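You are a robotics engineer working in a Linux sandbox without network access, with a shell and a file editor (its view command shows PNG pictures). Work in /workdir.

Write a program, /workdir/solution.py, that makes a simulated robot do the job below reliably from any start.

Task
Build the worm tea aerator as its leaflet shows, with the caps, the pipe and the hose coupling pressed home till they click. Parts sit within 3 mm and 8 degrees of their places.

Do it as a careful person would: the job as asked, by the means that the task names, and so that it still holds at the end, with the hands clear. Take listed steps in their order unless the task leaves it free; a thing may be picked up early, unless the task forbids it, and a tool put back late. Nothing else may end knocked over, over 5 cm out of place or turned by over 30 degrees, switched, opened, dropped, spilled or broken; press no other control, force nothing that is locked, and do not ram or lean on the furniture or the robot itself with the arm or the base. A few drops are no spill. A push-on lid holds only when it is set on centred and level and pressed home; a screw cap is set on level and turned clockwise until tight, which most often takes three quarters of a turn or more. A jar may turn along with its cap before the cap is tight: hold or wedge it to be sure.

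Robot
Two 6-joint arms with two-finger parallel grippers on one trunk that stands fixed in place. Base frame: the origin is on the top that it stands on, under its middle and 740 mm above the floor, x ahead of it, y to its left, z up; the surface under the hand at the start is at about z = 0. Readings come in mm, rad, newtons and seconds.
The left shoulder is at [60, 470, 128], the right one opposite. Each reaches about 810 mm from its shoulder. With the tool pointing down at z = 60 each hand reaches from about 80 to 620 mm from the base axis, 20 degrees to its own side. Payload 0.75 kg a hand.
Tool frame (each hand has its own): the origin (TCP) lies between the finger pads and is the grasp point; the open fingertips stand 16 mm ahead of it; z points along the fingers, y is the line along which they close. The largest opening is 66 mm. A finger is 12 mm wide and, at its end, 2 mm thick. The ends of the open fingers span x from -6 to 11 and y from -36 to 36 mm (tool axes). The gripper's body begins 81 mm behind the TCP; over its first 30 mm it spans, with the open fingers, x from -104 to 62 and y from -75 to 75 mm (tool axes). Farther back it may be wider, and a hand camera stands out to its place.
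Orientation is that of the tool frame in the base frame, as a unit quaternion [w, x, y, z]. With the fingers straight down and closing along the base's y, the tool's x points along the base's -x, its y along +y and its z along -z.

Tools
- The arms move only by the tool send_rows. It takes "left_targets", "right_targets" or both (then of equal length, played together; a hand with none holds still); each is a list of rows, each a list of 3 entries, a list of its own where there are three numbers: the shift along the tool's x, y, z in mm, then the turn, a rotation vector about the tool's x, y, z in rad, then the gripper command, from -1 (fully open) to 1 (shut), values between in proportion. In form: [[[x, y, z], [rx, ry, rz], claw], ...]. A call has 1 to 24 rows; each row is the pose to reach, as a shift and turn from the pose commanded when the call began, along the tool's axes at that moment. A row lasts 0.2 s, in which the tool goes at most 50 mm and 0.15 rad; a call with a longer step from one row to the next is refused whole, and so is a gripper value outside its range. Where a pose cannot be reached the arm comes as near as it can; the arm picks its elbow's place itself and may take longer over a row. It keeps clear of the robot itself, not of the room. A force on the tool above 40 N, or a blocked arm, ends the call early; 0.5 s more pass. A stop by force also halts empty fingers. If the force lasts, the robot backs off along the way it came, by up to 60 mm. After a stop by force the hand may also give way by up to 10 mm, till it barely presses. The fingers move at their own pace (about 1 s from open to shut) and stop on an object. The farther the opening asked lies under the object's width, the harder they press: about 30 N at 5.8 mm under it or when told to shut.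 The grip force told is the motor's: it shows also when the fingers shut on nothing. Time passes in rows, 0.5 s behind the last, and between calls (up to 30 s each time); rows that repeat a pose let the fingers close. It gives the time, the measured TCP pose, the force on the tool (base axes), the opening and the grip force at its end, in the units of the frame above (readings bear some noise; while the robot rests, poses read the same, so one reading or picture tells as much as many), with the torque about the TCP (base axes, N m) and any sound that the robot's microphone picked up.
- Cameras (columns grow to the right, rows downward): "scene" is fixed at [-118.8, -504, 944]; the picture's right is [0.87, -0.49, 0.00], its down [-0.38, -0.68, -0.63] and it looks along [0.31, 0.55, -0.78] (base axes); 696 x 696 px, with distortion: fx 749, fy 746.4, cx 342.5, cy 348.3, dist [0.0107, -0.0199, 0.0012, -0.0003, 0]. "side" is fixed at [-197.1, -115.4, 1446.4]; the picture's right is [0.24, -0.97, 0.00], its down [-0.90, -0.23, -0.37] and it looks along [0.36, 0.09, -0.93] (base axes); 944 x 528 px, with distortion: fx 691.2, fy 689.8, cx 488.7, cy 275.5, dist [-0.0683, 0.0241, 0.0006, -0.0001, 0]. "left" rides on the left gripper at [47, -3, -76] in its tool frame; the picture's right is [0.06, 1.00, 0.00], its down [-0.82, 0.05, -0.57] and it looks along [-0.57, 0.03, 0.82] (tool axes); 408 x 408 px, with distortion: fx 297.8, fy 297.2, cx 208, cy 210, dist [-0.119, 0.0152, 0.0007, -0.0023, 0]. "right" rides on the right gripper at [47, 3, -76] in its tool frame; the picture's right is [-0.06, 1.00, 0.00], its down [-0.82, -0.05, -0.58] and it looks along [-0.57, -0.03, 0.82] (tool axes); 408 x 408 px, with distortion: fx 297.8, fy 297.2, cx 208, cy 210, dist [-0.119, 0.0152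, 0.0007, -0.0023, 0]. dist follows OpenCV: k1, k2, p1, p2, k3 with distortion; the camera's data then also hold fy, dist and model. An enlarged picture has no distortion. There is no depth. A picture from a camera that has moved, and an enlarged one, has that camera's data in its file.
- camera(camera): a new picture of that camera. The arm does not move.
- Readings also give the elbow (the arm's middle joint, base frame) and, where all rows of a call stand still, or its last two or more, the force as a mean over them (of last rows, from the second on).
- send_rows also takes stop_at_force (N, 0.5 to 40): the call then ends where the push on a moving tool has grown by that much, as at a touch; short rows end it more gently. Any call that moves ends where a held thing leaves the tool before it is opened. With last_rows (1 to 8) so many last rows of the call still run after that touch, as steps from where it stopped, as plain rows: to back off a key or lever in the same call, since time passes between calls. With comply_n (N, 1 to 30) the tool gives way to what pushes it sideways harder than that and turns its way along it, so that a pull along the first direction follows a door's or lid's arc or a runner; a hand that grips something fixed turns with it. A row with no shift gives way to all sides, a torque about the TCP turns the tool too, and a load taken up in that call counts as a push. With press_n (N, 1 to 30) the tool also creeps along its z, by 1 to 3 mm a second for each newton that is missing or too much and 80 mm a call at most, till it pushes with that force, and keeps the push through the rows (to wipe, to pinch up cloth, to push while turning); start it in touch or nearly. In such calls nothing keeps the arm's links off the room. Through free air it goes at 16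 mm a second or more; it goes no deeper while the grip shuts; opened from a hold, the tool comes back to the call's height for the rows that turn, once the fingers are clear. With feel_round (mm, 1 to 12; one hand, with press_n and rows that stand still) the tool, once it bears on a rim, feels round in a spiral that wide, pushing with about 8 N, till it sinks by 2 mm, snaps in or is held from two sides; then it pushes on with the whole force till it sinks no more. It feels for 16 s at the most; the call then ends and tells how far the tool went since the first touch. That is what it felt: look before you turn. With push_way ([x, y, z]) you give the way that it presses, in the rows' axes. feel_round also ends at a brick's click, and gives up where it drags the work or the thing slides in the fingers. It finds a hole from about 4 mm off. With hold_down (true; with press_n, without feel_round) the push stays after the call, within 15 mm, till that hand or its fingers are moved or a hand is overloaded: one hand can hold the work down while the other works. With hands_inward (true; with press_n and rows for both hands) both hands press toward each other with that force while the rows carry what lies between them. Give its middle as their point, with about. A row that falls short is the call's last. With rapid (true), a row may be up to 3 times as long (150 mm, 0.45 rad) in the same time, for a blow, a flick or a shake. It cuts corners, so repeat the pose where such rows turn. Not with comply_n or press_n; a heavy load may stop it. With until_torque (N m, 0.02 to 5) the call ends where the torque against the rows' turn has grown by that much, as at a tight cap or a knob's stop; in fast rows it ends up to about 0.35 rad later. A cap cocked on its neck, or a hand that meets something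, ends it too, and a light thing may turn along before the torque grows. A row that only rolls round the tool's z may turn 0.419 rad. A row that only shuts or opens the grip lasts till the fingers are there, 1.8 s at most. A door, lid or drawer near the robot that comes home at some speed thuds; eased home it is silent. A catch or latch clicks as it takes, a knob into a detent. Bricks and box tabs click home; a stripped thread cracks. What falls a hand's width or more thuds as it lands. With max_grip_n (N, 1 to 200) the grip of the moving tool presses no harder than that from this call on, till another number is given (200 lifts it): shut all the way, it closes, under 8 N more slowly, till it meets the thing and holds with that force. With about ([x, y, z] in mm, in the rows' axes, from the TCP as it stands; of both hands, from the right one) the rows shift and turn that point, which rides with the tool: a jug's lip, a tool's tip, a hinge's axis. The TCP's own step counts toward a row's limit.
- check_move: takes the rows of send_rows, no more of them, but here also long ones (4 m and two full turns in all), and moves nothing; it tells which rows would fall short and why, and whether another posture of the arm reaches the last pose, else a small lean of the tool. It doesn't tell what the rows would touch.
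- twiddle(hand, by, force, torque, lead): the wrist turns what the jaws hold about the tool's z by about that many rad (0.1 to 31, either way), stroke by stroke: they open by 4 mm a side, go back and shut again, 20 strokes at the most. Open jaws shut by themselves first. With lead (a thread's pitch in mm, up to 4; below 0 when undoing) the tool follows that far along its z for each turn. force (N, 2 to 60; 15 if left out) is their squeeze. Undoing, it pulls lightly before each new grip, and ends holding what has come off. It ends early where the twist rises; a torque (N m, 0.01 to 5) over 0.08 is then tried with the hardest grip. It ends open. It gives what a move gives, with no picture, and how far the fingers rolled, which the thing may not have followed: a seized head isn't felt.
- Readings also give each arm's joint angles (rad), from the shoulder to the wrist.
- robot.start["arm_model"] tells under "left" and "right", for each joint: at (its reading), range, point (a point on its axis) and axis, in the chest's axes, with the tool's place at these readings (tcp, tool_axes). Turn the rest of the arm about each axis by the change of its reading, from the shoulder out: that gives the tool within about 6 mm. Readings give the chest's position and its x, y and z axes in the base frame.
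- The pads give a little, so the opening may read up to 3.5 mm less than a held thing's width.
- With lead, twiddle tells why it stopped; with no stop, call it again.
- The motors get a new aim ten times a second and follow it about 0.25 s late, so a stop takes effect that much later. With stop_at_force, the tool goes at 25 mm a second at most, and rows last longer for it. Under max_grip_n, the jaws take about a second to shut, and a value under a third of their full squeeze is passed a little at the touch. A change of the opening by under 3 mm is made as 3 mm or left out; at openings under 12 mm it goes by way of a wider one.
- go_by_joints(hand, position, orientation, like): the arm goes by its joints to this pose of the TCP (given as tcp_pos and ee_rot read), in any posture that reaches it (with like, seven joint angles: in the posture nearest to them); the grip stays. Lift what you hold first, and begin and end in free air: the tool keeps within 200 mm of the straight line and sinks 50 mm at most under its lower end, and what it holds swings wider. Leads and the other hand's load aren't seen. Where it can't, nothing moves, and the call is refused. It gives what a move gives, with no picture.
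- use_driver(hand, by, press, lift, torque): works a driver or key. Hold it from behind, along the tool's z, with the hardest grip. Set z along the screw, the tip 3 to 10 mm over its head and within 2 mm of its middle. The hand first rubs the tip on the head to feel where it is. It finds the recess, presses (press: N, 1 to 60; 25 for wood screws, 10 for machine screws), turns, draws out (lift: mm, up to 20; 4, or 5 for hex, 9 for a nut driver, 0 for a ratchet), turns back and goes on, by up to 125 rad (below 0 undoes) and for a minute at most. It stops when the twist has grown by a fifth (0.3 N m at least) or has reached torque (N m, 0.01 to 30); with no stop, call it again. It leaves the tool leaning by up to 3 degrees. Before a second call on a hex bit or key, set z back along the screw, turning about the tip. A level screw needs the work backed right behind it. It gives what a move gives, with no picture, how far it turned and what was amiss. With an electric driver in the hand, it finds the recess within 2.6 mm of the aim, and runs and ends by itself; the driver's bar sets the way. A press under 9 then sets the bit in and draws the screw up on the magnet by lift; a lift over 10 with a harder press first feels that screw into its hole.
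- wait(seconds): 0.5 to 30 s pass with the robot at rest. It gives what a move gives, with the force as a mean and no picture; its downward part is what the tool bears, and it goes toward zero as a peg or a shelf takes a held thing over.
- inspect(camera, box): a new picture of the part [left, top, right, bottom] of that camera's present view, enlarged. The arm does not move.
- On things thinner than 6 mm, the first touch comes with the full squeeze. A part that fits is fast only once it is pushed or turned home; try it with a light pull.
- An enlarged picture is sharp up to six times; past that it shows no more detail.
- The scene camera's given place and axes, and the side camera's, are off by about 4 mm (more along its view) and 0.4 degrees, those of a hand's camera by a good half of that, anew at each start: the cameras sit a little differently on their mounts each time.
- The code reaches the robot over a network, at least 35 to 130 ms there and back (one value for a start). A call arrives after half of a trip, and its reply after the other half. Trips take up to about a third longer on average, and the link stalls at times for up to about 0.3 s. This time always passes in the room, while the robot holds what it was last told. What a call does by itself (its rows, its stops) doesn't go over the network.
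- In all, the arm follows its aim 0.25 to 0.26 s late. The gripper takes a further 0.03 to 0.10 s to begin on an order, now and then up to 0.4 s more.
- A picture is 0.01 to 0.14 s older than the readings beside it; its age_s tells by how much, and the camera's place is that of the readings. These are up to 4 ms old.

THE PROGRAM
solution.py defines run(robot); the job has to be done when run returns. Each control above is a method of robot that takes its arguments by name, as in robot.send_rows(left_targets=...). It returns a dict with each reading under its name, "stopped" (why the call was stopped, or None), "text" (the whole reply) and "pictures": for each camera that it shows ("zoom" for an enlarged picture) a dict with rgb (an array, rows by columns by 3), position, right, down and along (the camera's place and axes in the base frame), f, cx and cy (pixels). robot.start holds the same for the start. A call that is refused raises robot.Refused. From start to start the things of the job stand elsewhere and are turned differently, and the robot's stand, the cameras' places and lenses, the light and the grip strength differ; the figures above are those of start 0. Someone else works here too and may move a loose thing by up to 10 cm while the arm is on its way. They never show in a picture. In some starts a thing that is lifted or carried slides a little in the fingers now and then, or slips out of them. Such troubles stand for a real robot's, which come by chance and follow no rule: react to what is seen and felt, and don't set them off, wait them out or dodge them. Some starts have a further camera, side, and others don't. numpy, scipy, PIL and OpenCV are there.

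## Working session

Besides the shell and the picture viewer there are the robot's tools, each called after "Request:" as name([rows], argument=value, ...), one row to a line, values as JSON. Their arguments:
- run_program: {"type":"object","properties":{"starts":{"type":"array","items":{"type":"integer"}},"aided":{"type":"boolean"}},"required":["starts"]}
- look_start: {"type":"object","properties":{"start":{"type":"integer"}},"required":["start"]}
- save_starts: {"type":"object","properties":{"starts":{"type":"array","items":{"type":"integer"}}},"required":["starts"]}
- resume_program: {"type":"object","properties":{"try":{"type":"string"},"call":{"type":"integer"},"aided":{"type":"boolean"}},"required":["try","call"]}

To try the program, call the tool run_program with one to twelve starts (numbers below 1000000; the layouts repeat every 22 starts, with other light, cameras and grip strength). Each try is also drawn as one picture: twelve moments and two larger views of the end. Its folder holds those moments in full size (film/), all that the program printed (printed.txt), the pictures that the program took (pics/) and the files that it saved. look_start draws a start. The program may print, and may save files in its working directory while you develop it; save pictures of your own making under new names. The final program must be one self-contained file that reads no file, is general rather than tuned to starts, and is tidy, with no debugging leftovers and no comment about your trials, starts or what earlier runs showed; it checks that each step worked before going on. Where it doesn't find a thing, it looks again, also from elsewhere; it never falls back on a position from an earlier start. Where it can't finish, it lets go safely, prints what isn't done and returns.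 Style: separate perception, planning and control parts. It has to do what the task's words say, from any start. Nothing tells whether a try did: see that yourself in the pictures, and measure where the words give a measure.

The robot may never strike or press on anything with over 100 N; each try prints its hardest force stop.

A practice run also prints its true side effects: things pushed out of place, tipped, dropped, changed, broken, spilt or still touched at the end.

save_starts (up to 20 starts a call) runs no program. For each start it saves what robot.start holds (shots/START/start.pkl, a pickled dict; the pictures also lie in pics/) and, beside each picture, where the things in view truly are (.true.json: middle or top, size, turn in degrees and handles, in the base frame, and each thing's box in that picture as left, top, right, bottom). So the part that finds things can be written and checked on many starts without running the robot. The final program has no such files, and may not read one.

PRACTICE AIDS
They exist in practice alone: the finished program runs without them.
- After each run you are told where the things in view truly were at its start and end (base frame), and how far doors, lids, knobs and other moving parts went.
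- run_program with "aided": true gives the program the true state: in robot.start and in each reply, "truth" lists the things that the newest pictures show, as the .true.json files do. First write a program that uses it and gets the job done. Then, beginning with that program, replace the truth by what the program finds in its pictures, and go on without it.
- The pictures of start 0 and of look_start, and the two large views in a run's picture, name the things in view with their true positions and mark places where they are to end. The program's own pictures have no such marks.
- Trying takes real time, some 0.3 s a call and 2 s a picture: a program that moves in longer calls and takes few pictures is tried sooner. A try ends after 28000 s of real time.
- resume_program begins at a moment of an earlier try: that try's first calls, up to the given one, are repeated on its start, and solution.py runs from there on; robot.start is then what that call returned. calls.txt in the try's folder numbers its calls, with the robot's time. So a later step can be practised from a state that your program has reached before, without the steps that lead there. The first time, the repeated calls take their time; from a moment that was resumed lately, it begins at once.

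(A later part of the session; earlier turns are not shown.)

```bash
cd /workdir && cat src/a_geometry.py src/b_shapes.py src/c_fit.py
```

```text
import copy
import itertools
import math

import cv2
import numpy as np
from scipy.spatial.transform import Rotation

# ======================================================================================
# Geometry: millimetres and radians; a pose is a 4 x 4 matrix
# ======================================================================================

EX, EY, UP = np.eye(3)
DEG = math.pi / 180
norm = np.linalg.norm


def unit(v):
    v = np.asarray(v, float)
    return v / np.maximum(norm(v, axis=-1, keepdims=True), 1e-12)


def turn(vector):
    """Rotation matrix of a rotation vector."""
    return cv2.Rodrigues(np.asarray(vector, float))[0]


def turn_vector(matrix):
    return Rotation.from_matrix(matrix[:3, :3]).as_rotvec()


def pose(rotation=None, place=(0, 0, 0)):
    result = np.eye(4)
    if rotation is not None:
        result[:3, :3] = rotation
    result[:3, 3] = place
    return result


def inverse(frame):
    return pose(frame[:3, :3].T, -frame[:3, :3].T @ frame[:3, 3])


def carry(frame, points):
    return np.asarray(points, float) @ frame[:3, :3].T + frame[:3, 3]


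def shifted(frame, shift):
    return pose(frame[:3, :3], frame[:3, 3] + shift)


def nudged(frame, step):
    """The frame shifted by step[:3] and turned about its origin by step[3:], in outer axes."""
    return pose(turn(step[3:]) @ frame[:3, :3], frame[:3, 3] + step[:3])


def difference(frame, start):
    """The step that nudges start into frame."""
    return np.r_[frame[:3, 3] - start[:3, 3], turn_vector(frame[:3, :3] @ start[:3, :3].T)]


def swing(a, b):
    """Shortest rotation that takes the direction a to the direction b."""
    axis = np.cross(a, b)
    if norm(axis) < 1e-9:
        axis = np.cross(a, EX if abs(a[0]) < 0.9 else EY)
    return turn(unit(axis) * angle_between(a, b))


def angle_between(a, b):
    return math.atan2(norm(np.cross(a, b)), np.dot(a, b))


def axis_pose(place, axis=UP):
    return pose(swing(UP, unit(axis)), place)


def framed(place, axis, toward):
    """Pose with z along the axis and x as near to `toward` as may be."""
    side = unit(np.cross(axis, toward))
    return pose(np.c_[np.cross(side, axis), side, axis], place)


def level(heading):
    return np.array([math.cos(heading), math.sin(heading), 0.0])


def wrap(angle):
    return (angle + math.pi) % (2 * math.pi) - math.pi


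def tool_axes(heading, lean):
    """Tool pointing down, then leaning its fingers out along the heading (camera side low)."""
    return turn(UP * heading) @ turn(-EY * lean) @ np.diag([-1.0, 1.0, -1.0])


class Kinematics:
    """One arm: waist, shoulder, elbow and a three-axis wrist. Angles have the same sense for both arms."""

    def __init__(self, model, chest):
        used = [0, 1, 3, 4, 5, 6]
        point, axis = np.array(model['point']), np.array(model['axis'])
        tcp, at = np.array(model['tcp']), np.array(model['at'])
        self.sense = np.ones(6)
        self.sense[0] = np.sign(axis[0][2])
        self.sense[3] = np.sign(axis[4] @ (point[5] - point[3]))
        self.sense[5] = np.sign(axis[6] @ (tcp - point[5]))
        self.limits = np.sort(np.array(model['range'])[used] * self.sense[:, None], axis=1)
        self.shoulder = point[1] + chest
        upper = point[3] - point[1]
        self.upper, self.fore, self.hand = norm(upper), norm(point[5] - point[3]), norm(tcp - point[5])
        self.bend = math.atan2(upper @ level(at[0] * self.sense[0]), upper[2]) - at[1]
        self.used = used

    def from_readings(self, angles):
        return np.array(angles)[self.used] * self.sense

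    def chain(self, q):
        """Tool pose, and a point and the axis of each joint."""
        waist = turn(UP * q[0])
        side = waist[:, 1]
        elbow = self.shoulder + waist @ [math.sin(q[1] + self.bend), 0, math.cos(q[1] + self.bend)] * self.upper
        fore = waist @ turn(EY * (q[1] + q[2] - math.pi / 2))
        wrist = elbow + fore[:, 0] * self.fore
        hand = fore @ turn(EX * q[3]) @ turn(EY * q[4])
        rolled = hand @ turn(EX * q[5])
        tool = pose(np.c_[-rolled[:, 2], rolled[:, 1], rolled[:, 0]], wrist + hand[:, 0] * self.hand)
        points = np.array([self.shoulder, self.shoulder, elbow, wrist, wrist, wrist])
        return tool, points, np.array([UP, side, side, fore[:, 0], hand[:, 1], hand[:, 0]])

    def tool(self, q):
        return self.chain(q)[0]

    def shoulder_and_elbow(self, reach):
        """Elbow-up angles that put the wrist at `reach` from the shoulder."""
        span = norm(reach)
        inner = math.acos((self.upper ** 2 + self.fore ** 2 - span ** 2) / (2 * self.upper * self.fore))
        lift = math.acos((self.upper ** 2 + span ** 2 - self.fore ** 2) / (2 * self.upper * span))
        return math.acos(reach[2] / span) - lift - self.bend, math.pi - inner + self.bend

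    def posture(self, tool, margin=0.06, spare=8.0, bent=0.25):
        """Joint angles for a tool pose, clear of the joints' ends, full stretch and a straight wrist; or None."""
        reach = tool[:3, 3] - tool[:3, 2] * self.hand - self.shoulder
        if not 60 < norm(reach) < self.upper + self.fore - spare:
            return None
        waist = math.atan2(reach[1], reach[0])
        shoulder, elbow = self.shoulder_and_elbow(reach)
        fore = turn(UP * waist) @ turn(EY * (shoulder + elbow - math.pi / 2))
        m = fore.T @ np.c_[tool[:3, 2], tool[:3, 1], -tool[:3, 0]]
        pitch = math.acos(min(1.0, max(-1.0, m[0, 0])))
        q = np.array([waist, shoulder, elbow, math.atan2(m[1, 0], -m[2, 0]), pitch, math.atan2(m[0, 1], m[0, 2])])
        inside = np.all(q > self.limits[:, 0] + margin) and np.all(q < self.limits[:, 1] - margin)
        return q if inside and pitch > bent else None

    def raised(self, q, height):
        """The posture with the wrist higher up; the tool keeps its axes as far as the joints allow."""
        tool, points, _ = self.chain(q)
        reach = points[3] + UP * height - self.shoulder
        reach *= min(1.0, (self.upper + self.fore - 15) / norm(reach))
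        same = self.posture(shifted(tool, self.shoulder + reach - points[3]))
        if same is not None and np.abs(same - q)[3:].max() < 1.0:
            return same
        return np.r_[q[0], self.shoulder_and_elbow(reach), q[3:]]
from a_geometry import *  # DEV


def ramp(value, zero, one):
    return np.clip((value - zero) / (one - zero), 0, 1)


# Materials by log(red / green), log(blue / green) and brightness.
PAINTS = {
    'blue': lambda a, b, v: ramp(b - a, 0.2, 0.42) * ramp(a, 0, -0.15),
    'green': lambda a, b, v: ramp(a, -0.1, -0.25) * ramp(b, -0.05, -0.17),
    'orange': lambda a, b, v: ramp(a + 0.08 * b, 0.27, 0.37) * ramp(b + 0.55 * a, 0.05, -0.05),
    'red': lambda a, b, v: ramp(a, 0.3, 0.5) * ramp(b + 0.6 * a, -0.08, 0.08),
    'brass': lambda a, b, v: ramp(b + 1.2 * a, -0.15, -0.35) * ramp(a, 0.02, 0.1) * ramp(a + 0.1 * b, 0.6, 0.45),
    'black': lambda a, b, v: ramp(v, 105, 75) * ramp(np.hypot(a - 0.08, b + 0.05), 0.45, 0.25),
    'grey': lambda a, b, v: ramp(np.hypot(a, b), 0.3, 0.15) * ramp(v, 30, 50),
    'white': lambda a, b, v: ramp(np.hypot(a, b), 0.45, 0.28) * ramp(v, 50, 75),
    'steel': lambda a, b, v: ramp(np.hypot(a - 0.12, (b + 0.2) * 0.6), 0.42, 0.3),
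    'wood': lambda a, b, v: ramp(np.hypot(a - 0.23, (b + 0.38) * 0.6), 0.2, 0.12) * ramp(v, 45, 70),
}


def usual_grey(rgb):
    """The colour that most greyish pixels have: the bench top's, as this camera renders it."""
    pixels = rgb[::4, ::4].reshape(-1, 3).astype(float)
    grey = pixels[(np.ptp(np.log(pixels + 4), axis=1) < 0.3) & (pixels.max(1) > 70)]
    return np.median(grey, axis=0) if len(grey) > 50 else np.array([138.0, 132.0, 121.0])


class View:
    """One picture, balanced on the bench's grey, with its lens; `frame` is the camera's pose (right, down, along)."""

    def __init__(self, picture, bench_colour=None):
        self.rgb = np.asarray(picture['rgb'])
        self.height, self.width = self.rgb.shape[:2]
        self.focal = np.array([picture['f'], picture.get('fy') or picture['f']], float)
        self.centre = np.array([picture['cx'], picture['cy']], float)
        dist = picture.get('dist')
        self.dist = np.zeros(5) if dist is None else np.array(dist, float)
        u, _, vt = np.linalg.svd(np.c_[picture['right'], picture['down'], picture['along']])
        self.told = pose(u @ vt, picture['position'])
        self.frame = self.told
        self.bench_colour = usual_grey(self.rgb) if bench_colour is None else bench_colour
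        self.covered = np.zeros((self.height, self.width), np.float32)
        self.develop()

    def develop(self):
        self.tone = cv2.GaussianBlur((self.rgb * (135 / self.bench_colour)).astype(np.float32), (0, 0), 0.8)
        self.paints, self.smoothings = {}, {}

    @property
    def eye(self):
        return self.frame[:3, 3]

    def reduced(self, factor):
        """The same view with fewer pixels."""
        if factor > 0.8:
            return self
        small = copy.copy(self)
        small.width, small.height = int(self.width * factor), int(self.height * factor)
        small.rgb, small.covered = (cv2.resize(image, (small.width, small.height), interpolation=cv2.INTER_AREA)
                                    for image in (self.rgb, self.covered))
        factor = np.array([small.width / self.width, small.height / self.height])
        small.focal, small.centre = self.focal * factor, (self.centre + 0.5) * factor - 0.5
        small.develop()
        return small

    def smoothed(self, grain):
        """The same view without patterns finer than `grain` pixels."""
        size = int(grain / 2) * 2 + 1
        if size not in self.smoothings:
            smooth = self.smoothings[size] = copy.copy(self)
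            smooth.rgb = cv2.medianBlur(np.ascontiguousarray(self.rgb), size) if size > 1 else self.rgb
            smooth.develop()
        self.smoothings[size].frame, self.smoothings[size].covered = self.frame, self.covered
        return self.smoothings[size]

    def local(self, points):
        return (np.asarray(points, float) - self.eye) @ self.frame[:3, :3]

    def pixels(self, points):
        local = self.local(points)
        flat = np.clip(local[..., :2] / np.maximum(local[..., 2:], 1.0), -1.2, 1.2)
        x, y = flat[..., 0], flat[..., 1]
        k1, k2, p1, p2, k3 = self.dist
        r2 = x * x + y * y
        gain = 1 + r2 * (k1 + r2 * (k2 + r2 * k3))
        bent = np.stack([x * gain + 2 * p1 * x * y + p2 * (r2 + 2 * x * x),
                         y * gain + p1 * (r2 + 2 * y * y) + 2 * p2 * x * y], -1)
        return bent * self.focal + self.centre

    def rays(self, pixels):
        flat = (np.asarray(pixels, float).reshape(-1, 1, 2) - self.centre) / self.focal
        flat = cv2.undistortPoints(flat, np.eye(3), self.dist).reshape(-1, 2)
        return unit(np.c_[flat, np.ones(len(flat))]) @ self.frame[:3, :3].T

    def at_height(self, pixels, z):
        rays = self.rays(pixels)
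        return self.eye + rays * ((z - self.eye[2]) / np.minimum(rays[:, 2:], -1e-3))

    def shows(self, points, border=2.0):
        px = self.pixels(points)
        return ((self.local(points)[..., 2] > 10) & (px[..., 0] > border) & (px[..., 1] > border)
                & (px[..., 0] < self.width - 1 - border) & (px[..., 1] < self.height - 1 - border))

    def paint(self, name):
        """How much each pixel looks like a material, from 0 to 1."""
        if name in ('mesh', 'rubber') and name not in self.paints:
            self.paints[name] = getattr(self, name)()
        if name not in self.paints:
            logs = np.log(self.tone + 4)
            warm, cool = logs[..., 0] - logs[..., 1], logs[..., 2] - logs[..., 1]
            self.paints[name] = PAINTS[name](warm, cool, self.tone.max(2)).astype(np.float32)
        return self.paints[name]

    def rubber(self):
        """How much each pixel looks like a small black thing, and not like a shadow."""
        light = self.tone.max(2)
        size = int(45 * self.focal[0] / max(self.eye[2], 60.0)) | 1
        around = np.where(self.covered > 0.3, np.float32(100), light)
        around = cv2.morphologyEx(around, cv2.MORPH_CLOSE, np.ones((size, size), np.uint8))
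        return self.paint('black') * ramp(light / (around + 1), 0.85, 0.68).astype(np.float32)

    def mesh(self):
        """How much each pixel looks like fine, colourless wire mesh."""
        grey = np.log(self.rgb.astype(np.float32).mean(2) + 15)
        detail = np.abs(cv2.GaussianBlur(grey, (0, 0), 0.6) - cv2.GaussianBlur(grey, (0, 0), 1.6))
        detail = cv2.medianBlur(np.clip(detail * 4000, 0, 255).astype(np.uint8), 11)
        usual = np.percentile(detail[::4, ::4], 20)
        return ramp(detail - usual, 20, 50).astype(np.float32) * ramp(cv2.blur(self.paint('steel'), (9, 9)), 0.4, 0.8)

    def scale(self, point):
        """Pixels to the millimetre at a point."""
        return self.focal[0] / max(self.local(point)[2], 10.0)


def sample(image, pixels):
    pixels = np.asarray(pixels, np.float32)
    return cv2.remap(image, pixels[..., 0], pixels[..., 1], cv2.INTER_LINEAR, borderMode=cv2.BORDER_REPLICATE)


class Shape:
    """Turned solids with parallel axes: (x, y, paint, profile), the (radius, z) profile going out, up and in."""

    def __init__(self, *solids):
        self.solids = [(x, y, np.array(profile, float)) for x, y, _, profile in solids]
        self.paints = [solid[2] for solid in solids]
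        rings, walls, tubes = [], [], []
        for index, (x, y, profile) in enumerate(self.solids):
            ahead = np.roll(profile, -1, 0) - profile
            normals = unit(np.c_[ahead[:, 1], -ahead[:, 0]])
            for i, (r, z) in enumerate(profile):
                before, after = normals[i - 1], normals[i]
                if r > 0:
                    rings.append([x, y, r, z, *before, *after, before[0] * after[1] - before[1] * after[0], index])
                if after[0] > 0.3 and ahead[i, 1] > 1.2:
                    walls.append([x, y, r, z, *(profile[i] + ahead[i]), *after, index])
            heights = np.unique(profile[:, 1])
            for low, high in zip(heights, heights[1:]):
                spans = [(a, b) for a, b in zip(profile, np.roll(profile, -1, 0))
                         if min(a[1], b[1]) <= low and max(a[1], b[1]) >= high]
                radii = sorted(sorted(np.interp([low, high], *np.array(sorted([a, b], key=lambda p: p[1])).T[::-1]))
                               for a, b in spans)
                tubes += [[x, y, inner[1], outer[0], low, high] for inner, outer in zip(radii[::2], radii[1::2])]
        self.rings, self.walls, self.tubes = np.array(rings), np.array(walls), np.array(tubes)

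    def blocks(self, points, eye, slack=0.15):
        """Which points does the shape hide from the eye? Both are given in the shape's frame."""
        x, y, inner, outer, low, high = self.tubes.T
        way = unit(eye - points)
        length = norm(eye - points, axis=1)[:, None]
        climb = np.where(np.abs(way[:, 2:]) < 1e-9, 1e-9, way[:, 2:])
        t0, t1 = (low - points[:, 2:]) / climb, (high - points[:, 2:]) / climb
        start, end = np.maximum(np.minimum(t0, t1), 0), np.minimum(np.maximum(t0, t1), length)
        dx, dy = points[:, :1] - x, points[:, 1:2] - y
        a = np.maximum(way[:, :1] ** 2 + way[:, 1:2] ** 2, 1e-12)
        middle = -(dx * way[:, :1] + dy * way[:, 1:2]) / a
        miss = dx * dx + dy * dy - middle * middle * a

        def within(radius):
            half = np.sqrt(np.maximum(radius ** 2 - miss, 0) / a)
            return np.maximum(np.minimum(end, middle + half) - np.maximum(start, middle - half), 0)
        return (within(outer - slack) - within(np.where(inner > 0, inner + slack, 0))).sum(1) > 0.4

    def edges(self, eye, spacing):
        """Visible edge points, their tangents and outward normals, whether they border the background, and their solid."""
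        counts = np.clip((2 * math.pi * self.rings[:, 2] / spacing).astype(int), 10, 120)
        ring = np.repeat(self.rings, counts, 0)
        angle = np.concatenate([np.arange(n) * 2 * math.pi / n for n in counts])
        radial = np.c_[np.cos(angle), np.sin(angle), np.zeros(len(angle))]
        points = ring[:, [0, 1, 3]] + radial * ring[:, 2:3]
        first, second = radial * ring[:, 4:5] + UP * ring[:, 5:6], radial * ring[:, 6:7] + UP * ring[:, 7:8]
        sight = unit(eye - points)
        facing = np.c_[(first * sight).sum(1), (second * sight).sum(1)]
        outline = (facing.min(1) < 0) & (ring[:, 8] > 0)
        keep = outline & (facing.max(1) > 0) | (facing.min(1) > 0.05) & (np.abs(ring[:, 8]) > 0.55)
        found = [np.c_[points, np.cross(UP, radial), unit(first + second), outline, ring[:, 9]][keep]]
        for x, y, r0, z0, r1, z1, nr, nz, index in self.walls:
            cosine = (r0 - nz * (eye[2] - z0) / nr) / max(math.hypot(eye[0] - x, eye[1] - y), 1e-6)
            if abs(cosine) < 0.98:
                count = min(max(int((z1 - z0) / spacing), 1), 60)
                share = (np.arange(count)[:, None] + 0.5) / count
                for side in (-1, 1):
                    out = level(math.atan2(eye[1] - y, eye[0] - x) + side * math.acos(cosine))
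                    along = out * (r1 - r0) + UP * (z1 - z0)
                    rest = np.r_[unit(along), out * nr + UP * nz, 1, index]
                    found.append(np.c_[np.array([x, y, z0]) + out * r0 + share * along, np.tile(rest, (count, 1))])
        found = np.concatenate(found)
        found = found[~self.blocks(found[:, :3] + found[:, 6:9] * 0.1, eye)]
        beside = found[:, :3] + found[:, 6:9] * 0.4
        outline = (found[:, 9] > 0) & ~self.blocks(beside, 2 * beside - eye)
        return found[:, :3], found[:, 3:6], found[:, 6:9], outline, found[:, 10].astype(int)
from b_shapes import *  # DEV

NEUTRAL = {'grey', 'white', 'steel'}
MESH_PITCH = 3.6
OUTLINE_BLUR = 0.15                 # pixels by which the lighter background eats into an outline


class Edges:
    """A shape's edges in a view, each matched to the best colour step across it within `span` pixels."""

    def __init__(self, view, shape, frame, span, others=(), spacing=4.0):
        eye = carry(inverse(frame), view.eye)
        points, tangents, normals, outline, solid = shape.edges(eye, spacing / view.scale(frame[:3, 3]))
        world = carry(frame, points)
        px = view.pixels(world)
        keep = view.shows(world, 3)
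        if len(shape.paints) > 1:
            keep &= np.array(shape.paints)[solid] != 'steel'
        if keep.any():
            keep &= sample(view.covered, px[None])[0] < 0.5
        for other, place in others:
            back = inverse(place)
            keep &= ~other.blocks(carry(back, world), carry(back, view.eye), slack=-0.6)
        self.view, self.count = view, int(keep.sum())
        self.points, self.outline, self.solid, px = points[keep], outline[keep], solid[keep], px[keep]
        if not self.count:
            return
        world = world[keep]
        along = unit(view.pixels(world + 0.1 * tangents[keep] @ frame[:3, :3].T) - px)
        across = np.c_[along[:, 1], -along[:, 0]]
        outward = view.pixels(world + 0.1 * normals[keep] @ frame[:3, :3].T) - px
        self.across = across * np.where((across * outward).sum(1) < 0, -1, 1)[:, None]
        step = max(0.5, span / 12)
        gap = math.ceil(2.5 / step)
        offsets = np.arange(-math.ceil(span / step) - gap, math.ceil(span / step) + gap + 1) * step
        line = px[:, None] + self.across[:, None] * offsets[:, None]
        tone = sum(sample(view.tone, line + along[:, None] * k) for k in (-1.5, 0, 1.5)) / 3
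        half = math.ceil(1 / step)
        change = norm(np.roll(tone, -half, 1) - np.roll(tone, half, 1), axis=2)[:, gap:-gap]
        contrast = change / (tone.mean(2)[:, gap:-gap] + 40)
        merit = contrast / (contrast + 0.08)
        self.bare = np.zeros(self.count, bool)
        for name in set(shape.paints):
            rows = np.array([paint == name for paint in shape.paints])[self.solid]
            if rows.any():
                paint = sample(view.paint(name), line[rows])
                inside, outside = paint[:, :-2 * gap], paint[:, 2 * gap:]
                if name == 'black':
                    light = tone[rows].max(2) + 5
                    outside = outside * ramp(light[:, 2 * gap:] / light[:, :-2 * gap], 1.45, 1.1)
                fits = np.where(self.outline[rows, None], (0.1 + 0.9 * inside) * (1 - 0.85 * outside),
                                0.1 + 0.5 * np.maximum(inside, outside))
                merit[rows] *= 0.15 + 0.6 * inside if name in NEUTRAL else fits
        merit *= sample(view.covered, line)[:, gap:-gap] < 0.5
        offsets = offsets[gap:-gap]
        peak = (change[:, 1:-1] >= change[:, :-2]) & (change[:, 1:-1] > change[:, 2:])
        best = np.argmax(peak * merit[:, 1:-1] * np.exp(-(offsets[1:-1] / span) ** 2), 1) + 1
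        row = np.arange(self.count)
        a, b, c = change[row, best - 1], change[row, best], change[row, best + 1]
        self.offset = offsets[best] + step * np.clip(0.5 * (a - c) / np.minimum(a - 2 * b + c, -1e-6), -1, 1)
        self.offset += OUTLINE_BLUR * self.outline
        self.merit = merit[row, best] * peak[row, best - 1]
        self.found = px + self.across * self.offset[:, None]

    def equations(self, frame, tolerance):
        """Weighted normal equations for a nudge of the frame."""
        view = self.view
        world = carry(frame, self.points)
        miss = ((self.found - view.pixels(world)) * self.across).sum(1)
        local = view.local(world)
        pull = self.across * view.focal / local[:, 2:]
        pull = np.c_[pull, -(pull * local[:, :2]).sum(1) / local[:, 2]] @ view.frame[:3, :3].T
        slopes = np.c_[pull, np.cross(world - frame[:3, 3], pull)]
        weight = self.merit ** 2 / (1 + (miss / tolerance) ** 2) ** 2
        return slopes.T @ (slopes * weight[:, None]), slopes.T @ (miss * weight)

    def support(self, tolerance=1.2):
        return np.minimum(self.merit / 0.35, 1) * np.exp(-(self.offset / tolerance) ** 2)


class Fit:
    """A shape's pose, fitted to its edges in one or more views."""

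    def __init__(self, views, shape, frame, spans=(10, 6, 4, 2.5, 2), belief=None, others=()):
        """`belief` is what is known beforehand: a pose and the 6 x 6 weight of a nudge from it."""
        centre, firmness = belief or (frame, np.diag([1 / 30 ** 2] * 3 + [1 / 0.5 ** 2] * 3))
        if shape.paints == ['steel']:
            views = [view.smoothed(MESH_PITCH * view.scale(frame[:3, 3])) for view in views]
        self.weight = np.zeros((6, 6))
        for span in spans:
            matches = [Edges(view, shape, frame, span, others) for view in views]
            for tolerance in (span, span / 1.6, span / 2.5):
                parts = [m.equations(frame, tolerance) for m in matches if m.count]
                trust = 4 / span ** 2
                self.weight = trust * sum((p[0] for p in parts), np.zeros((6, 6)))
                pull = trust * sum((p[1] for p in parts), np.zeros(6)) + firmness @ difference(centre, frame)
                frame = nudged(frame, np.linalg.solve(self.weight + firmness, pull))
        self.frame, self.seen_from = frame, views[0].frame
        self.matches = [m for m in (Edges(view, shape, frame, 2.5, others) for view in views) if m.count]
        self.count = sum(m.count for m in self.matches)
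        self.support = sum(m.support().sum() for m in self.matches)
        self.score = self.support / (self.count + 3)
        outline = np.concatenate([m.support()[m.outline] for m in self.matches] + [np.zeros(3)])
        self.outline_score = outline.mean()


def silhouette(view, shape, frame, solids=None):
    """Mask of the pixels that the shape's solids cover, holes included."""
    mask = np.zeros((view.height, view.width), np.uint8)
    angle = np.linspace(0, 2 * math.pi, 24, endpoint=False)
    circle = np.c_[np.cos(angle), np.sin(angle), np.zeros(24)]
    for index, (x, y, profile) in enumerate(shape.solids):
        if solids is None or index in solids:
            rings = carry(frame, np.array([x, y, 0]) + circle * profile[:, None, :1] + UP * profile[:, None, 1:])
            if view.local(rings)[..., 2].min() > 5:
                px = (view.pixels(rings) * 8).round().astype(np.int32)
                for i in range(len(px)):
                    cv2.fillConvexPoly(mask, cv2.convexHull(np.r_[px[i - 1], px[i]]), 1, cv2.LINE_8, 3)
    return mask


def slide(view, shape, frame, reach):
    """Shift the shape across the picture, by up to `reach` pixels, to where its colours match best."""
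    total = np.zeros((2 * reach + 1, 2 * reach + 1), np.float32)
    whole = silhouette(view, shape, frame, [i for i, paint in enumerate(shape.paints) if paint not in NEUTRAL])
    for name in set(shape.paints) - NEUTRAL:
        mask = silhouette(view, shape, frame, [i for i, paint in enumerate(shape.paints) if paint == name])
        rim = cv2.dilate(mask, np.ones((9, 9), np.uint8)) > whole
        if mask.any():
            template = (mask - 0.6 * rim * mask.sum() / max(rim.sum(), 1)).astype(np.float32)
            paint = view.paint(name) * (1 - view.covered)
            total += cv2.matchTemplate(np.pad(paint, reach), template, cv2.TM_CCORR)
    offsets = np.arange(-reach, reach + 1) / reach
    total *= np.exp(-0.3 * (offsets[:, None] ** 2 + offsets ** 2))
    if total.max() <= 0:
        return frame
    row, column = np.unravel_index(np.argmax(total), total.shape)
    middle = view.pixels(frame[:3, 3]) if view.shows(frame[:3, 3]) else np.array([view.width, view.height]) / 2
    before, after = view.rays([middle, middle + [column - reach, row - reach]])
    rotation = swing(before, after)
    return pose(rotation, view.eye - rotation @ view.eye) @ frame
```

```bash
cd /workdir && cat src/d_parts.py src/devtrace.py src/e_gripper.py src/f_arm.py
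```

```text
from c_fit import *  # DEV

# ======================================================================================
# The kit: each part's frame has its origin in the middle and z up as it is built in
# ======================================================================================


def ring(inner, outer, height):
    return [(inner, 0), (outer, 0), (outer, height), (inner, height)]


class Kind:
    """A kind of part. `band` is the stretch of its side that the fingers may hold: radius, lowest, best and highest z."""

    def __init__(self, name, paint, profile, band, either_way=False, squeeze=4.5, lean=25):
        profile = np.array(profile, float)
        self.name, self.paint, self.either_way = name, paint, either_way
        self.squeeze, self.lean = squeeze, lean * DEG
        self.radius, self.half = profile[:, 0].max(), profile[:, 1].max() / 2
        self.profile = profile - [0, self.half]
        self.shape = Shape((0, 0, paint, self.profile))
        self.width = 2.0 * band[0]
        self.grip_low, self.grip_best, self.grip_high = np.array(band[1:]) - self.half
        self.size = math.hypot(self.radius, self.half)
        self.mouth = -UP * self.half
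        self.balls = np.array([(*((self.radius - 2) * level(k * math.pi / 4) + UP * z), 2.5) for k in range(8)
                               for z in np.linspace(2 - self.half, self.half - 2, int(self.half / 9) + 2)])

    def corners(self, frame, spare=0.0):
        """Points around both ends of the part."""
        return carry(frame, [(self.radius + spare) * level(k * math.pi / 3) + UP * end * (self.half + spare)
                             for k in range(6) for end in (-1, 1)])

    def depth(self, axis):
        """How far the part reaches below its middle when its z points along the axis."""
        return np.max(self.profile[:, 0] * math.hypot(axis[0], axis[1]) - self.profile[:, 1] * axis[2])


GASKET = Kind('gasket', 'black', ring(5.6, 16, 12), (16, 0, 6, 12), either_way=True, squeeze=3.8)
STONE = Kind('stone', 'blue', ring(5.55, 14.5, 45), (14.5, 0, 27, 45), either_way=True)
CAP = Kind('cap', 'orange', [(0, 10), (5.35, 10), (5.35, 0), (12, 0), (12, 14), (9, 17), (0, 17)],
           (12, 0, 7.5, 14), squeeze=10)
PIPE = Kind('pipe', 'white', [(0, 0), (6.5, 0), (8, 2.5), (8, 162.5), (6.5, 165), (0, 165)],
            (8, 40, 100, 160), either_way=True, squeeze=10, lean=10)
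COLLAR = Kind('collar', 'red', ring(8.7, 15, 22), (15, 0, 12, 22), either_way=True)
BASKET = Kind('basket', 'steel', [(8.6, 0), (27.9, 0), (27.9, 3.5), (27.1, 6), (27.1, 68), (28, 70.5), (28, 80),
                                  (24.3, 80), (24.3, 4), (11.55, 4), (11.55, 76), (8.6, 76)], (27.1, 8, 32, 66))
LID = Kind('lid', 'green', [(8.7, 0), (28.5, 0), (28.5, 5), (15, 5), (15, 20), (8.7, 20)], (15, 5, 13, 20))
COUPLING = Kind('coupling', 'brass', [(0, 14), (8.35, 14), (8.35, 0), (13, 0), (13, 20), (4.6, 23), (4.6, 26.5),
                                      (6.05, 26.5), (4.6, 31.5), (6.05, 31.5), (4.6, 36.5), (6.05, 36.5), (4.6, 43), (0, 43)],
                (13, 0, 10, 20), squeeze=10)

DECK_RADIUS, DECK, POST_TOP, SOCKET_TOP, PIPE_TOP = 98.0, 26.5, 93.5, 44.5, 191.5
POSTS = [70.7 * level(k * math.pi / 2) for k in range(4)]


class Seat:
    """A part's place on the base: the height of its underside there, and where it first meets its post or socket.

    Parts that click have a `thumb`: the gap of the fingertips that press on them, and the height at which they bear."""

    def __init__(self, kind, place, bottom, entry, thumb=None):
        self.kind, self.thumb, self.travel = kind, thumb, entry - bottom
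        self.clicks = thumb is not None
        self.frame = pose(None, place + UP * (bottom + kind.half))
        self.top = bottom + 2 * kind.half

    def solid(self):
        return (*self.frame[:2, 3], self.kind.paint, self.kind.profile + [0, self.frame[2, 3]])


STEPS = [[Seat(GASKET, post, DECK, POST_TOP) for post in POSTS],
         [Seat(STONE, post, DECK + 12, POST_TOP) for post in POSTS],
         [Seat(CAP, post, DECK + 57, POST_TOP, thumb=(5, 17)) for post in POSTS],
         [Seat(PIPE, 0 * UP, DECK, SOCKET_TOP, thumb=(0, 165))],
         [Seat(COLLAR, 0 * UP, SOCKET_TOP, PIPE_TOP)],
         [Seat(BASKET, 0 * UP, SOCKET_TOP + 22, PIPE_TOP)],
         [Seat(LID, 0 * UP, SOCKET_TOP + 102, PIPE_TOP)],
         [Seat(COUPLING, 0 * UP, PIPE_TOP - 14, PIPE_TOP, thumb=(17, 21))]]


def base_shape(built):
    """The socket, what shows of the posts, and the parts on their seats."""
    solids = [(0, 0, 'grey', np.array(ring(8.35, 16, SOCKET_TOP - DECK)) + [0, DECK])]
    for x, y, _ in POSTS:
        foot = max([DECK] + [seat.top for seat in built if np.allclose(seat.frame[:2, 3], (x, y))])
        if foot < POST_TOP:
            solids.append((x, y, 'brass', [(0, foot), (5, foot), (5, POST_TOP - 2.75), (3.5, POST_TOP), (0, POST_TOP)]))
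    return Shape(*solids, *[seat.solid() for seat in built])
import pickle,time,numpy as np
np.set_printoptions(precision=2,suppress=True,linewidth=170)
LOG=dict(views=[],moves=[],calls=[],notes=[]); NOW=[0.0]; T0=time.time()
import json,os
DEV=json.load(open('/workdir/tmp/dev.json')) if os.path.exists('/workdir/tmp/dev.json') else {}
KNOWN=('stops so far','left_','right_','time_s','chest','left joints','right joints')
def note(*a):
    s=' '.join(('%.2f'%x if isinstance(x,(float,np.floating)) else str(x)) for x in a)
    open('trace.txt','a').write('%6.1f c%d v%d %s\n'%(NOW[0],len(LOG['calls'])+len(LOG['views']),len(LOG['views'])-1,s))
def trace(arm,name,reply):
    NOW[0]=reply.get('time_s',0)
    LOG['calls'].append(dict(side=arm.side,t=NOW[0],read_q=arm.read_q,force=arm.force,gap=arm.gap,squeeze=arm.squeeze,torque=np.array(reply[arm.side+'_ft_torque']),truth=reply.get('truth')))
    extra=[l for l in reply['text'].split('\n') if not l.startswith(KNOWN)]
    if extra: note('   [%s %s] %s'%(arm.side,name,' | '.join(extra)))
def trace_move(arm,start,last,going,free):
    LOG['moves'].append(dict(side=arm.side,t=NOW[0],start=start,goal=last,q=arm.q,going=going,free=free,trim=arm.lag_trim.copy(),lags=arm.lags(last)))
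def trace_view(view,reply):
    pic={k:v for k,v in list(reply['pictures'].values())[0].items() if k!='rgb'}
    view.index=len(LOG['views'])
    LOG['views'].append(dict(side=view.arm.side,pic=pic,bench=view.bench_colour,read_q=view.read_q,gap=view.gap,frame=view.frame,tool=view.tool,truth=reply.get('truth'),marks=[],t=NOW[0]))
def mark(view,name,frame,*rest):
    if hasattr(view,'index') and LOG['views']: LOG['views'][view.index]['marks'].append((name,frame,*[[(x,y,p,pr) for (x,y,pr),p in zip(r.solids,r.paints)] if hasattr(r,'solids') else r for r in rest]))
def dump(**k):
    pickle.dump(dict(LOG,**k),open('log.pkl','wb'))
from d_parts import *  # DEV

WIDE_OPEN = 66.0


class FingerEdges:
    """The fingers' outline as their camera sees it, in the tool frame; fits like a Shape."""
    paints = ['black']
    lines = (((6, 0, 15.5), (-1.7, 0, 15.6), (0, -1, 0), 6),
             ((-2.5, 0.2, 13.5), (-20, 5.1, -35), (0, -1, 0), 40),
             ((8.4, 3.0, 14), (15.25, 17.5, -20), (0.8, 0.4, 0.4), 25))

    def __init__(self, gap):
        found = []
        for start, end, normal, count in self.lines:
            points = np.linspace(start, end, count + 2)[1:-1] + EY * gap / 2
            half = np.c_[points, np.tile(np.r_[unit(np.subtract(end, start)), normal], (count, 1))]
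            found += [half, half * np.tile([1, -1, 1], 3)]
        self.found = np.concatenate(found)

    def edges(self, eye, spacing):
        count = len(self.found)
        return self.found[:, :3], self.found[:, 3:6], self.found[:, 6:], np.ones(count, bool), np.zeros(count, int)


def cover_fingers(view, tool, gap):
    """Mark the pixels that the camera's own fingers hide."""
    blade = [(6, 0, 15.7), (-1.7, 0, 15.7), (8, 2.2, 16), (-1.7, 2.2, 16), (-26, 6.8, -52), (21, 29, -45), (25, 3, -47)]
    knuckle = [(x, t, z) for x, z in ((10, -47), (26, -46), (32, -54), (32, -64), (0, -70)) for t in (2.5, 30)]
    mask = np.zeros((view.height, view.width), np.uint8)
    for piece, side in itertools.product((blade, knuckle), (1, -1)):
        corners = carry(tool, (np.array(piece) + EY * gap / 2) * [1, side, 1])
        local = view.local(corners)
        hull = corners[cv2.convexHull((local[:, :2] / local[:, 2:]).astype(np.float32), returnPoints=False)[:, 0]]
        border = np.concatenate([np.linspace(a, b, 12) for a, b in zip(hull, np.roll(hull, -1, 0))])
        cv2.fillPoly(mask, [view.pixels(border).round().astype(np.int32)], 1)
    margin = 2 * int(1.5 + 0.35 * view.scale(tool[:3, 3])) + 1
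    view.covered = cv2.dilate(mask, np.ones((margin, margin), np.uint8)).astype(np.float32)


def finger_balls():
    """Balls (x, y, z, radius) that fill one finger, y counted from its inner face."""
    balls = []
    for z in (15, 12.5, 9.5, 6, 2, -3, -9, -16, -24, -33, -43, -55, -68):
        back = 16 - z
        radius = min(1.1 + 0.17 * back, 13)
        low, high = max(-2.7 - 0.36 * back, -27) + radius, min(6.8 + 0.33 * back, 32) - radius
        balls += [(x, radius + 0.05 * back, z, radius) for x in np.linspace(low, high, 4)]
    return np.array(balls)


FINGER_BALLS = finger_balls()
BODY_BALLS = np.array(
    [(x, y, -95, 15) for x in (-12, 12) for y in np.linspace(-62, 62, 8)]                   # rail
    + [(53, 0, -84, 13), (35, 0, -92, 10)]                                                  # camera in use
    + [(x, y, z, 15) for x, z in ((-92, -107), (-72, -115), (-94, -118), (-50, -122)) for y in (-10, 10)]
    + [(0, 0, z, 37) for z in (-130, -160, -195)], float)


def hand_balls(gap):
    finger = FINGER_BALLS + [0, gap / 2, 0, 0]
    return np.r_[finger, finger * [1, -1, 1, 1], BODY_BALLS]


class Block:
    """An obstacle: a box, or with two half sizes a cylinder along the frame's z; `margin` is kept from it."""

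    def __init__(self, frame, half, margin=0.0):
        self.back, self.half, self.margin = inverse(frame), np.array(half, float), margin
        self.middle, self.size = frame[:3, 3], norm(half) + margin

    def distance(self, points):
        local = np.abs(carry(self.back, points))
        if len(self.half) == 2:
            local = np.stack([np.hypot(local[..., 0], local[..., 1]), local[..., 2]], -1)
        beyond = local - self.half
        return norm(np.maximum(beyond, 0), axis=-1) + np.minimum(beyond.max(-1), 0) - self.margin


def column(x, y, radius, top, margin=0.0, foot=0.0):
    return Block(pose(None, (x, y, (foot + top) / 2)), (radius, (top - foot) / 2), margin)


def clearance(points, radii, blocks, enough=25.0):
    """Least room around each set of balls (the last axis but one), counted up to `enough`."""
    least = np.full(points.shape[:-1], enough)
    low, high = points.reshape(-1, 3).min(0), points.reshape(-1, 3).max(0)
    for block in blocks:
        reach = block.size + radii + enough
        if norm(np.clip(block.middle, low, high) - block.middle) < reach.max():
            near = ((points - block.middle) ** 2).sum(-1) < reach ** 2
            room = block.distance(points[near]) - np.broadcast_to(radii, near.shape)[near]
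            least[near] = np.minimum(least[near], room)
    return least.min(-1)


def placed(frames, balls):
    """Centres of the balls for each of several frames."""
    frames = np.asarray(frames)
    return np.einsum('nij,mj->nmi', frames[:, :3, :3], balls[:, :3]) + frames[:, None, :3, 3]
from e_gripper import *  # DEV
from devtrace import *  # DEV

# ======================================================================================
# Control: one arm
# ======================================================================================

WRIST_FLEX = 0.5 * DEG                                          # for each N m
STIFFNESS = np.array([60.0, 240.0, 310.0, 15.0, 100.0, 15.0])    # of the joints' servos, N m a radian


def claw_for(gap):
    return float(np.clip(1 - 2 * gap / WIDE_OPEN, -1, 1))


class Trouble(Exception):
    """A step did not go as planned; the scene has to be looked at anew."""


class Bump(Trouble):
    """The hand has met something."""


class Slip(Trouble):
    """The part has left the fingers."""


class Missing(Trouble):
    """A part is not at the place where it was."""

    def __init__(self, message, place):
        super().__init__(message)
        self.place = place


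class Lost(Trouble):
    """The base is not where it was."""


class Arm:
    """One arm: its readings corrected by calibration, moves that allow for joint friction, and its camera."""

    def __init__(self, robot, side):
        self.robot, self.side = robot, side
        self.kinematics = Kinematics(robot.start['arm_model'][side], np.array(robot.start['chest position']))
        self.errors = np.zeros(9)            # joint zero offsets, then the flex of shoulder, elbow and wrist
        self.told_mounts, self.greys = [], []
        self.mount_error = np.eye(4)
        self.lag_trim = np.zeros((2, 6))
        self.claw = -1.0
        self.take(robot.start)
        self.commanded = self.read_tool
        self.spare_view = View(robot.start['pictures'][side])
        self.note_mount(self.spare_view)
        self.heard = ''

    # ---- state

    def take(self, reply):
        w, x, y, z = reply[self.side + '_ee_rot']
        self.read_tool = pose(Rotation.from_quat([x, y, z, w]).as_matrix(), reply[self.side + '_tcp_pos'])
        self.joint_readings = [float(angle) for angle in reply[self.side + '_joint angles']]
        self.read_q = self.angles_of(self.read_tool, self.kinematics.from_readings(self.joint_readings))
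        self.gap = reply[self.side + '_finger_gap']
        self.squeeze = abs(reply[self.side + '_gripper_force'])
        self.force = np.array(reply[self.side + '_wrist_force'])

    def angles_of(self, tool, q):
        """Joint angles near q that give this tool pose."""
        scale = np.array([1, 1, 1, 100, 100, 100])
        for _ in range(2):
            now, points, axes = self.kinematics.chain(q)
            slopes = np.c_[np.cross(axes, now[:3, 3] - points), axes].T * scale[:, None]
            q = q + np.linalg.solve(slopes.T @ slopes + 100 * np.eye(6), slopes.T @ (difference(tool, now) * scale))
        return q

    def loads(self, q):
        """Gravity's torque on each joint in N m, from rough link masses."""
        tool, points, axes = self.kinematics.chain(q)
        centres = np.array([points[1] + 0.7 * (points[2] - points[1]), points[2] + 0.4 * (points[3] - points[2]),
                            points[2] + 0.85 * (points[3] - points[2]), *carry(tool, [(0, 0, -155), (-22, 0, -100)])])
        weights = np.triu(np.ones((6, 5)), -1) * [0.8, 0.8, 0.32, 0.4, 0.6] * 9.81e-3
        return (np.cross(axes, weights @ centres - points * weights.sum(1, keepdims=True)) @ -UP)

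    def correction(self, q, errors=None):
        """True joint angles less read ones."""
        errors = self.errors if errors is None else errors
        flex = np.r_[0, errors[6:8], np.full(3, WRIST_FLEX + errors[8])]
        return errors[:6] + flex * self.loads(q)

    @property
    def q(self):
        return self.read_q + self.correction(self.read_q)

    @property
    def tool(self):
        return self.kinematics.tool(self.q)

    def holds(self, width):
        return abs(self.gap - width + 1) < 3.2 and self.squeeze > 3

    # ---- camera

    def note_mount(self, view):
        self.told_mounts.append(difference(inverse(self.read_tool) @ view.told, np.eye(4)))
        self.told_mount = nudged(np.eye(4), np.median(self.told_mounts, axis=0))

    @property
    def mount(self):
        return self.mount_error @ self.told_mount

    def camera_pose(self, read_q, errors=None):
        return self.kinematics.tool(read_q + self.correction(read_q, errors)) @ self.mount

    def look(self, at=None):
        """A picture from the hand; with `at`, enlarged to hold these points."""
        box = None if at is None else self.zoom_box(at)
        if box is None:
            reply = self.robot.camera(camera=self.side)
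            picture = reply['pictures'][self.side]
            if len(self.greys) < 8:
                self.greys.append(usual_grey(picture['rgb']))
        else:
            reply = self.robot.inspect(camera=self.side, box=box)
            picture = reply['pictures']['zoom']
        view = View(picture, np.median(self.greys, axis=0))
        if len(self.told_mounts) < 25:
            self.note_mount(view)
        view.arm, view.gap = self, self.gap
        view.read_q = self.angles_of(view.told @ inverse(self.told_mount), self.read_q)
        self.place_view(view)
        trace_view(view, reply)  # DEV
        return view

    def place_view(self, view):
        view.frame = self.camera_pose(view.read_q)
        view.tool = view.frame @ inverse(self.mount)
        cover_fingers(view, view.tool, view.gap)
        return view

    def lens(self, tool=None):
        """The camera as it would stand with the tool at this pose."""
        self.spare_view.frame = (self.tool if tool is None else tool) @ self.mount
        return self.spare_view

    def zoom_box(self, points):
        lens = self.lens()
        px = np.clip(lens.pixels(points), 0, [lens.width, lens.height])
        size = max(np.ptp(px, axis=0).max() + 16, lens.width / 6)
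        if size > 0.85 * min(lens.width, lens.height):
            return None
        corner = np.clip((px.min(0) + px.max(0) - size) / 2, 0, [lens.width - size, lens.height - size])
        return [int(c) for c in (*corner, *(corner + size))]

    # ---- motion

    def lags(self, q):
        """How far the command leads each joint while it moves up (first row) or down."""
        load = self.loads(q)
        both = np.array([[0.12, 0.12, -0.07, 0.13, 0.12, 0.2], [-0.12, -0.22, -0.85, -0.15, -0.25, -0.2]])
        both[:, 1] += -0.12 * load[1] + np.array([0.065, -0.065]) * abs(load[1])
        both[:, 2] += np.array([-0.03, -0.12]) * (load[2] - 4.7)
        both[:, 3] -= 0.35 * load[3]
        return both * DEG + self.lag_trim

    def aim(self, q, going):
        """The pose to command for the true joint angles q; `going` is each joint's direction, from -1 to 1."""
        up, down = self.lags(q)
        return self.kinematics.tool(q - self.correction(q) + (up + down) / 2 + going * (up - down) / 2)

    def call(self, name, **arguments):
        try:
            reply = getattr(self.robot, name)(**arguments)
        except self.robot.Refused as refusal:
            raise Trouble(f'{name} refused: {refusal}')
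        self.take(reply)
        self.heard += reply['text']
        trace(self, name, reply)  # DEV
        if reply['stopped']:
            self.commanded = self.read_tool
            raise (Bump if 'force' in reply['stopped'] or 'block' in reply['stopped'] else Slip)(reply['stopped'])
        return reply

    def send(self, aims, **options):
        """Play commanded poses as rows, adding rows where a step would be too long."""
        rows, last = [], self.commanded
        for aim in aims:
            step = difference(aim, last)
            count = int(max(norm(step[:3]) / 48, norm(step[3:]) / 0.145)) + 1
            rows += [nudged(last, step * (k + 1) / count) for k in range(count)]
            last = aim
        while rows:
            back = inverse(self.commanded)
            count = len(rows) if len(rows) <= 24 else min(24, len(rows) - 6)
            moves = [back @ row for row in rows[:count]]
            targets = [[move[:3, 3].tolist(), turn_vector(move).tolist(), self.claw] for move in moves]
            self.call('send_rows', **{self.side + '_targets': targets}, **options)
            self.commanded, rows = rows[count - 1], rows[count:]
            LOG['calls'][-1]['commanded'] = self.commanded  # DEV

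    def pin(self):
        """Command the present pose outright, so that rows count from a known pose again."""
        goal = self.aim(self.q, np.zeros(6))
        x, y, z, w = Rotation.from_matrix(goal[:3, :3]).as_quat().tolist()
        self.call('go_by_joints', hand=self.side, position=goal[:3, 3].tolist(), orientation=[w, x, y, z],
                  like=self.joint_readings)
        self.commanded = goal

    def rise(self, height):
        """Straight up from wherever a stop has left the hand."""
        self.send([shifted(self.commanded, UP * min(h, height)) for h in np.arange(8, height + 24, 8)])
        self.pin()

    def follow(self, path, pace=30.0, pause=0, free=True):
        """Pass through true joint angles at `pace` mm a row, then ease the motors into their dead band.

        In `free` air, what each joint then lacks is its lag in this posture, and is allowed for from then on."""
        aims, start, last, going = [], self.q, self.q, np.zeros(6)
        for q in path:
            step = difference(self.kinematics.tool(q), self.kinematics.tool(last))
            count = int(max(norm(step[:3]), np.abs(q - last).max() * 330, norm(step[3:]) * 280) / pace) + 1
            going = np.clip(going + (q - last) / (0.04 * DEG), -1, 1)
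            aims += [self.aim(last + (q - last) * min((k + 1) / count, 1), going) for k in range(count + pause)]
            last = q
        self.send(aims + aims[-1:] * (3 - pause) + [self.aim(last, going * 0.3)])
        trace_move(self, start, last, going, free)  # DEV
        if free:
            lack = np.clip(last - self.q, -0.5 * DEG, 0.5 * DEG)
            self.lag_trim += 0.4 * lack * np.array([going > 0.9, going < -0.9])
            self.lag_trim = np.clip(self.lag_trim, -0.8 * DEG, 0.8 * DEG)

    def straight(self, tool, spacing=12.0):
        """Joint angles along the straight way to a tool pose."""
        start = self.tool
        step = difference(tool, start)
        count = int(max(norm(step[:3]), 150 * norm(step[3:])) / spacing) + 1
        path = [self.q]
        for k in range(count):
            q = self.kinematics.posture(nudged(start, step * (k + 1) / count), margin=0.02, spare=1.0, bent=0.1)
            if q is None or np.abs(q - path[-1]).max() > 1.0:
                raise Trouble('the straight way leaves the reach')
            path.append(q)
        return path[1:]

    def line(self, tool, pace=13.0, free=True):
        self.follow(self.straight(tool, min(pace * 0.95, 12.0)), pace, free=free)

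    def settle(self, tool, point, tolerance, pace=13.0):
        """Bring a point that rides on the tool to its place: within `tolerance` sideways, thrice that in height."""
        for _ in range(5):
            miss = (carry(self.tool, point) - carry(tool, point)) / [1, 1, 3]
            if norm(miss) < tolerance and norm(difference(self.tool, tool)[3:]) < 0.015:
                return
            self.line(tool, pace)

    def yielding(self, q, point, force):
        """How far the joints give way when the tool's point pushes with a force."""
        tool, points, axes = self.kinematics.chain(q)
        return np.cross(axes, carry(tool, point) - points) @ force / 1000 / STIFFNESS

    def push(self, q, point, forces):
        """Press with one force after another, a row each, at the posture q."""
        self.send([self.aim(q + self.yielding(q, point, force), np.zeros(6)) for force in forces])

    def set_gap(self, gap):
        self.claw = claw_for(gap)
        self.send([self.commanded])
```

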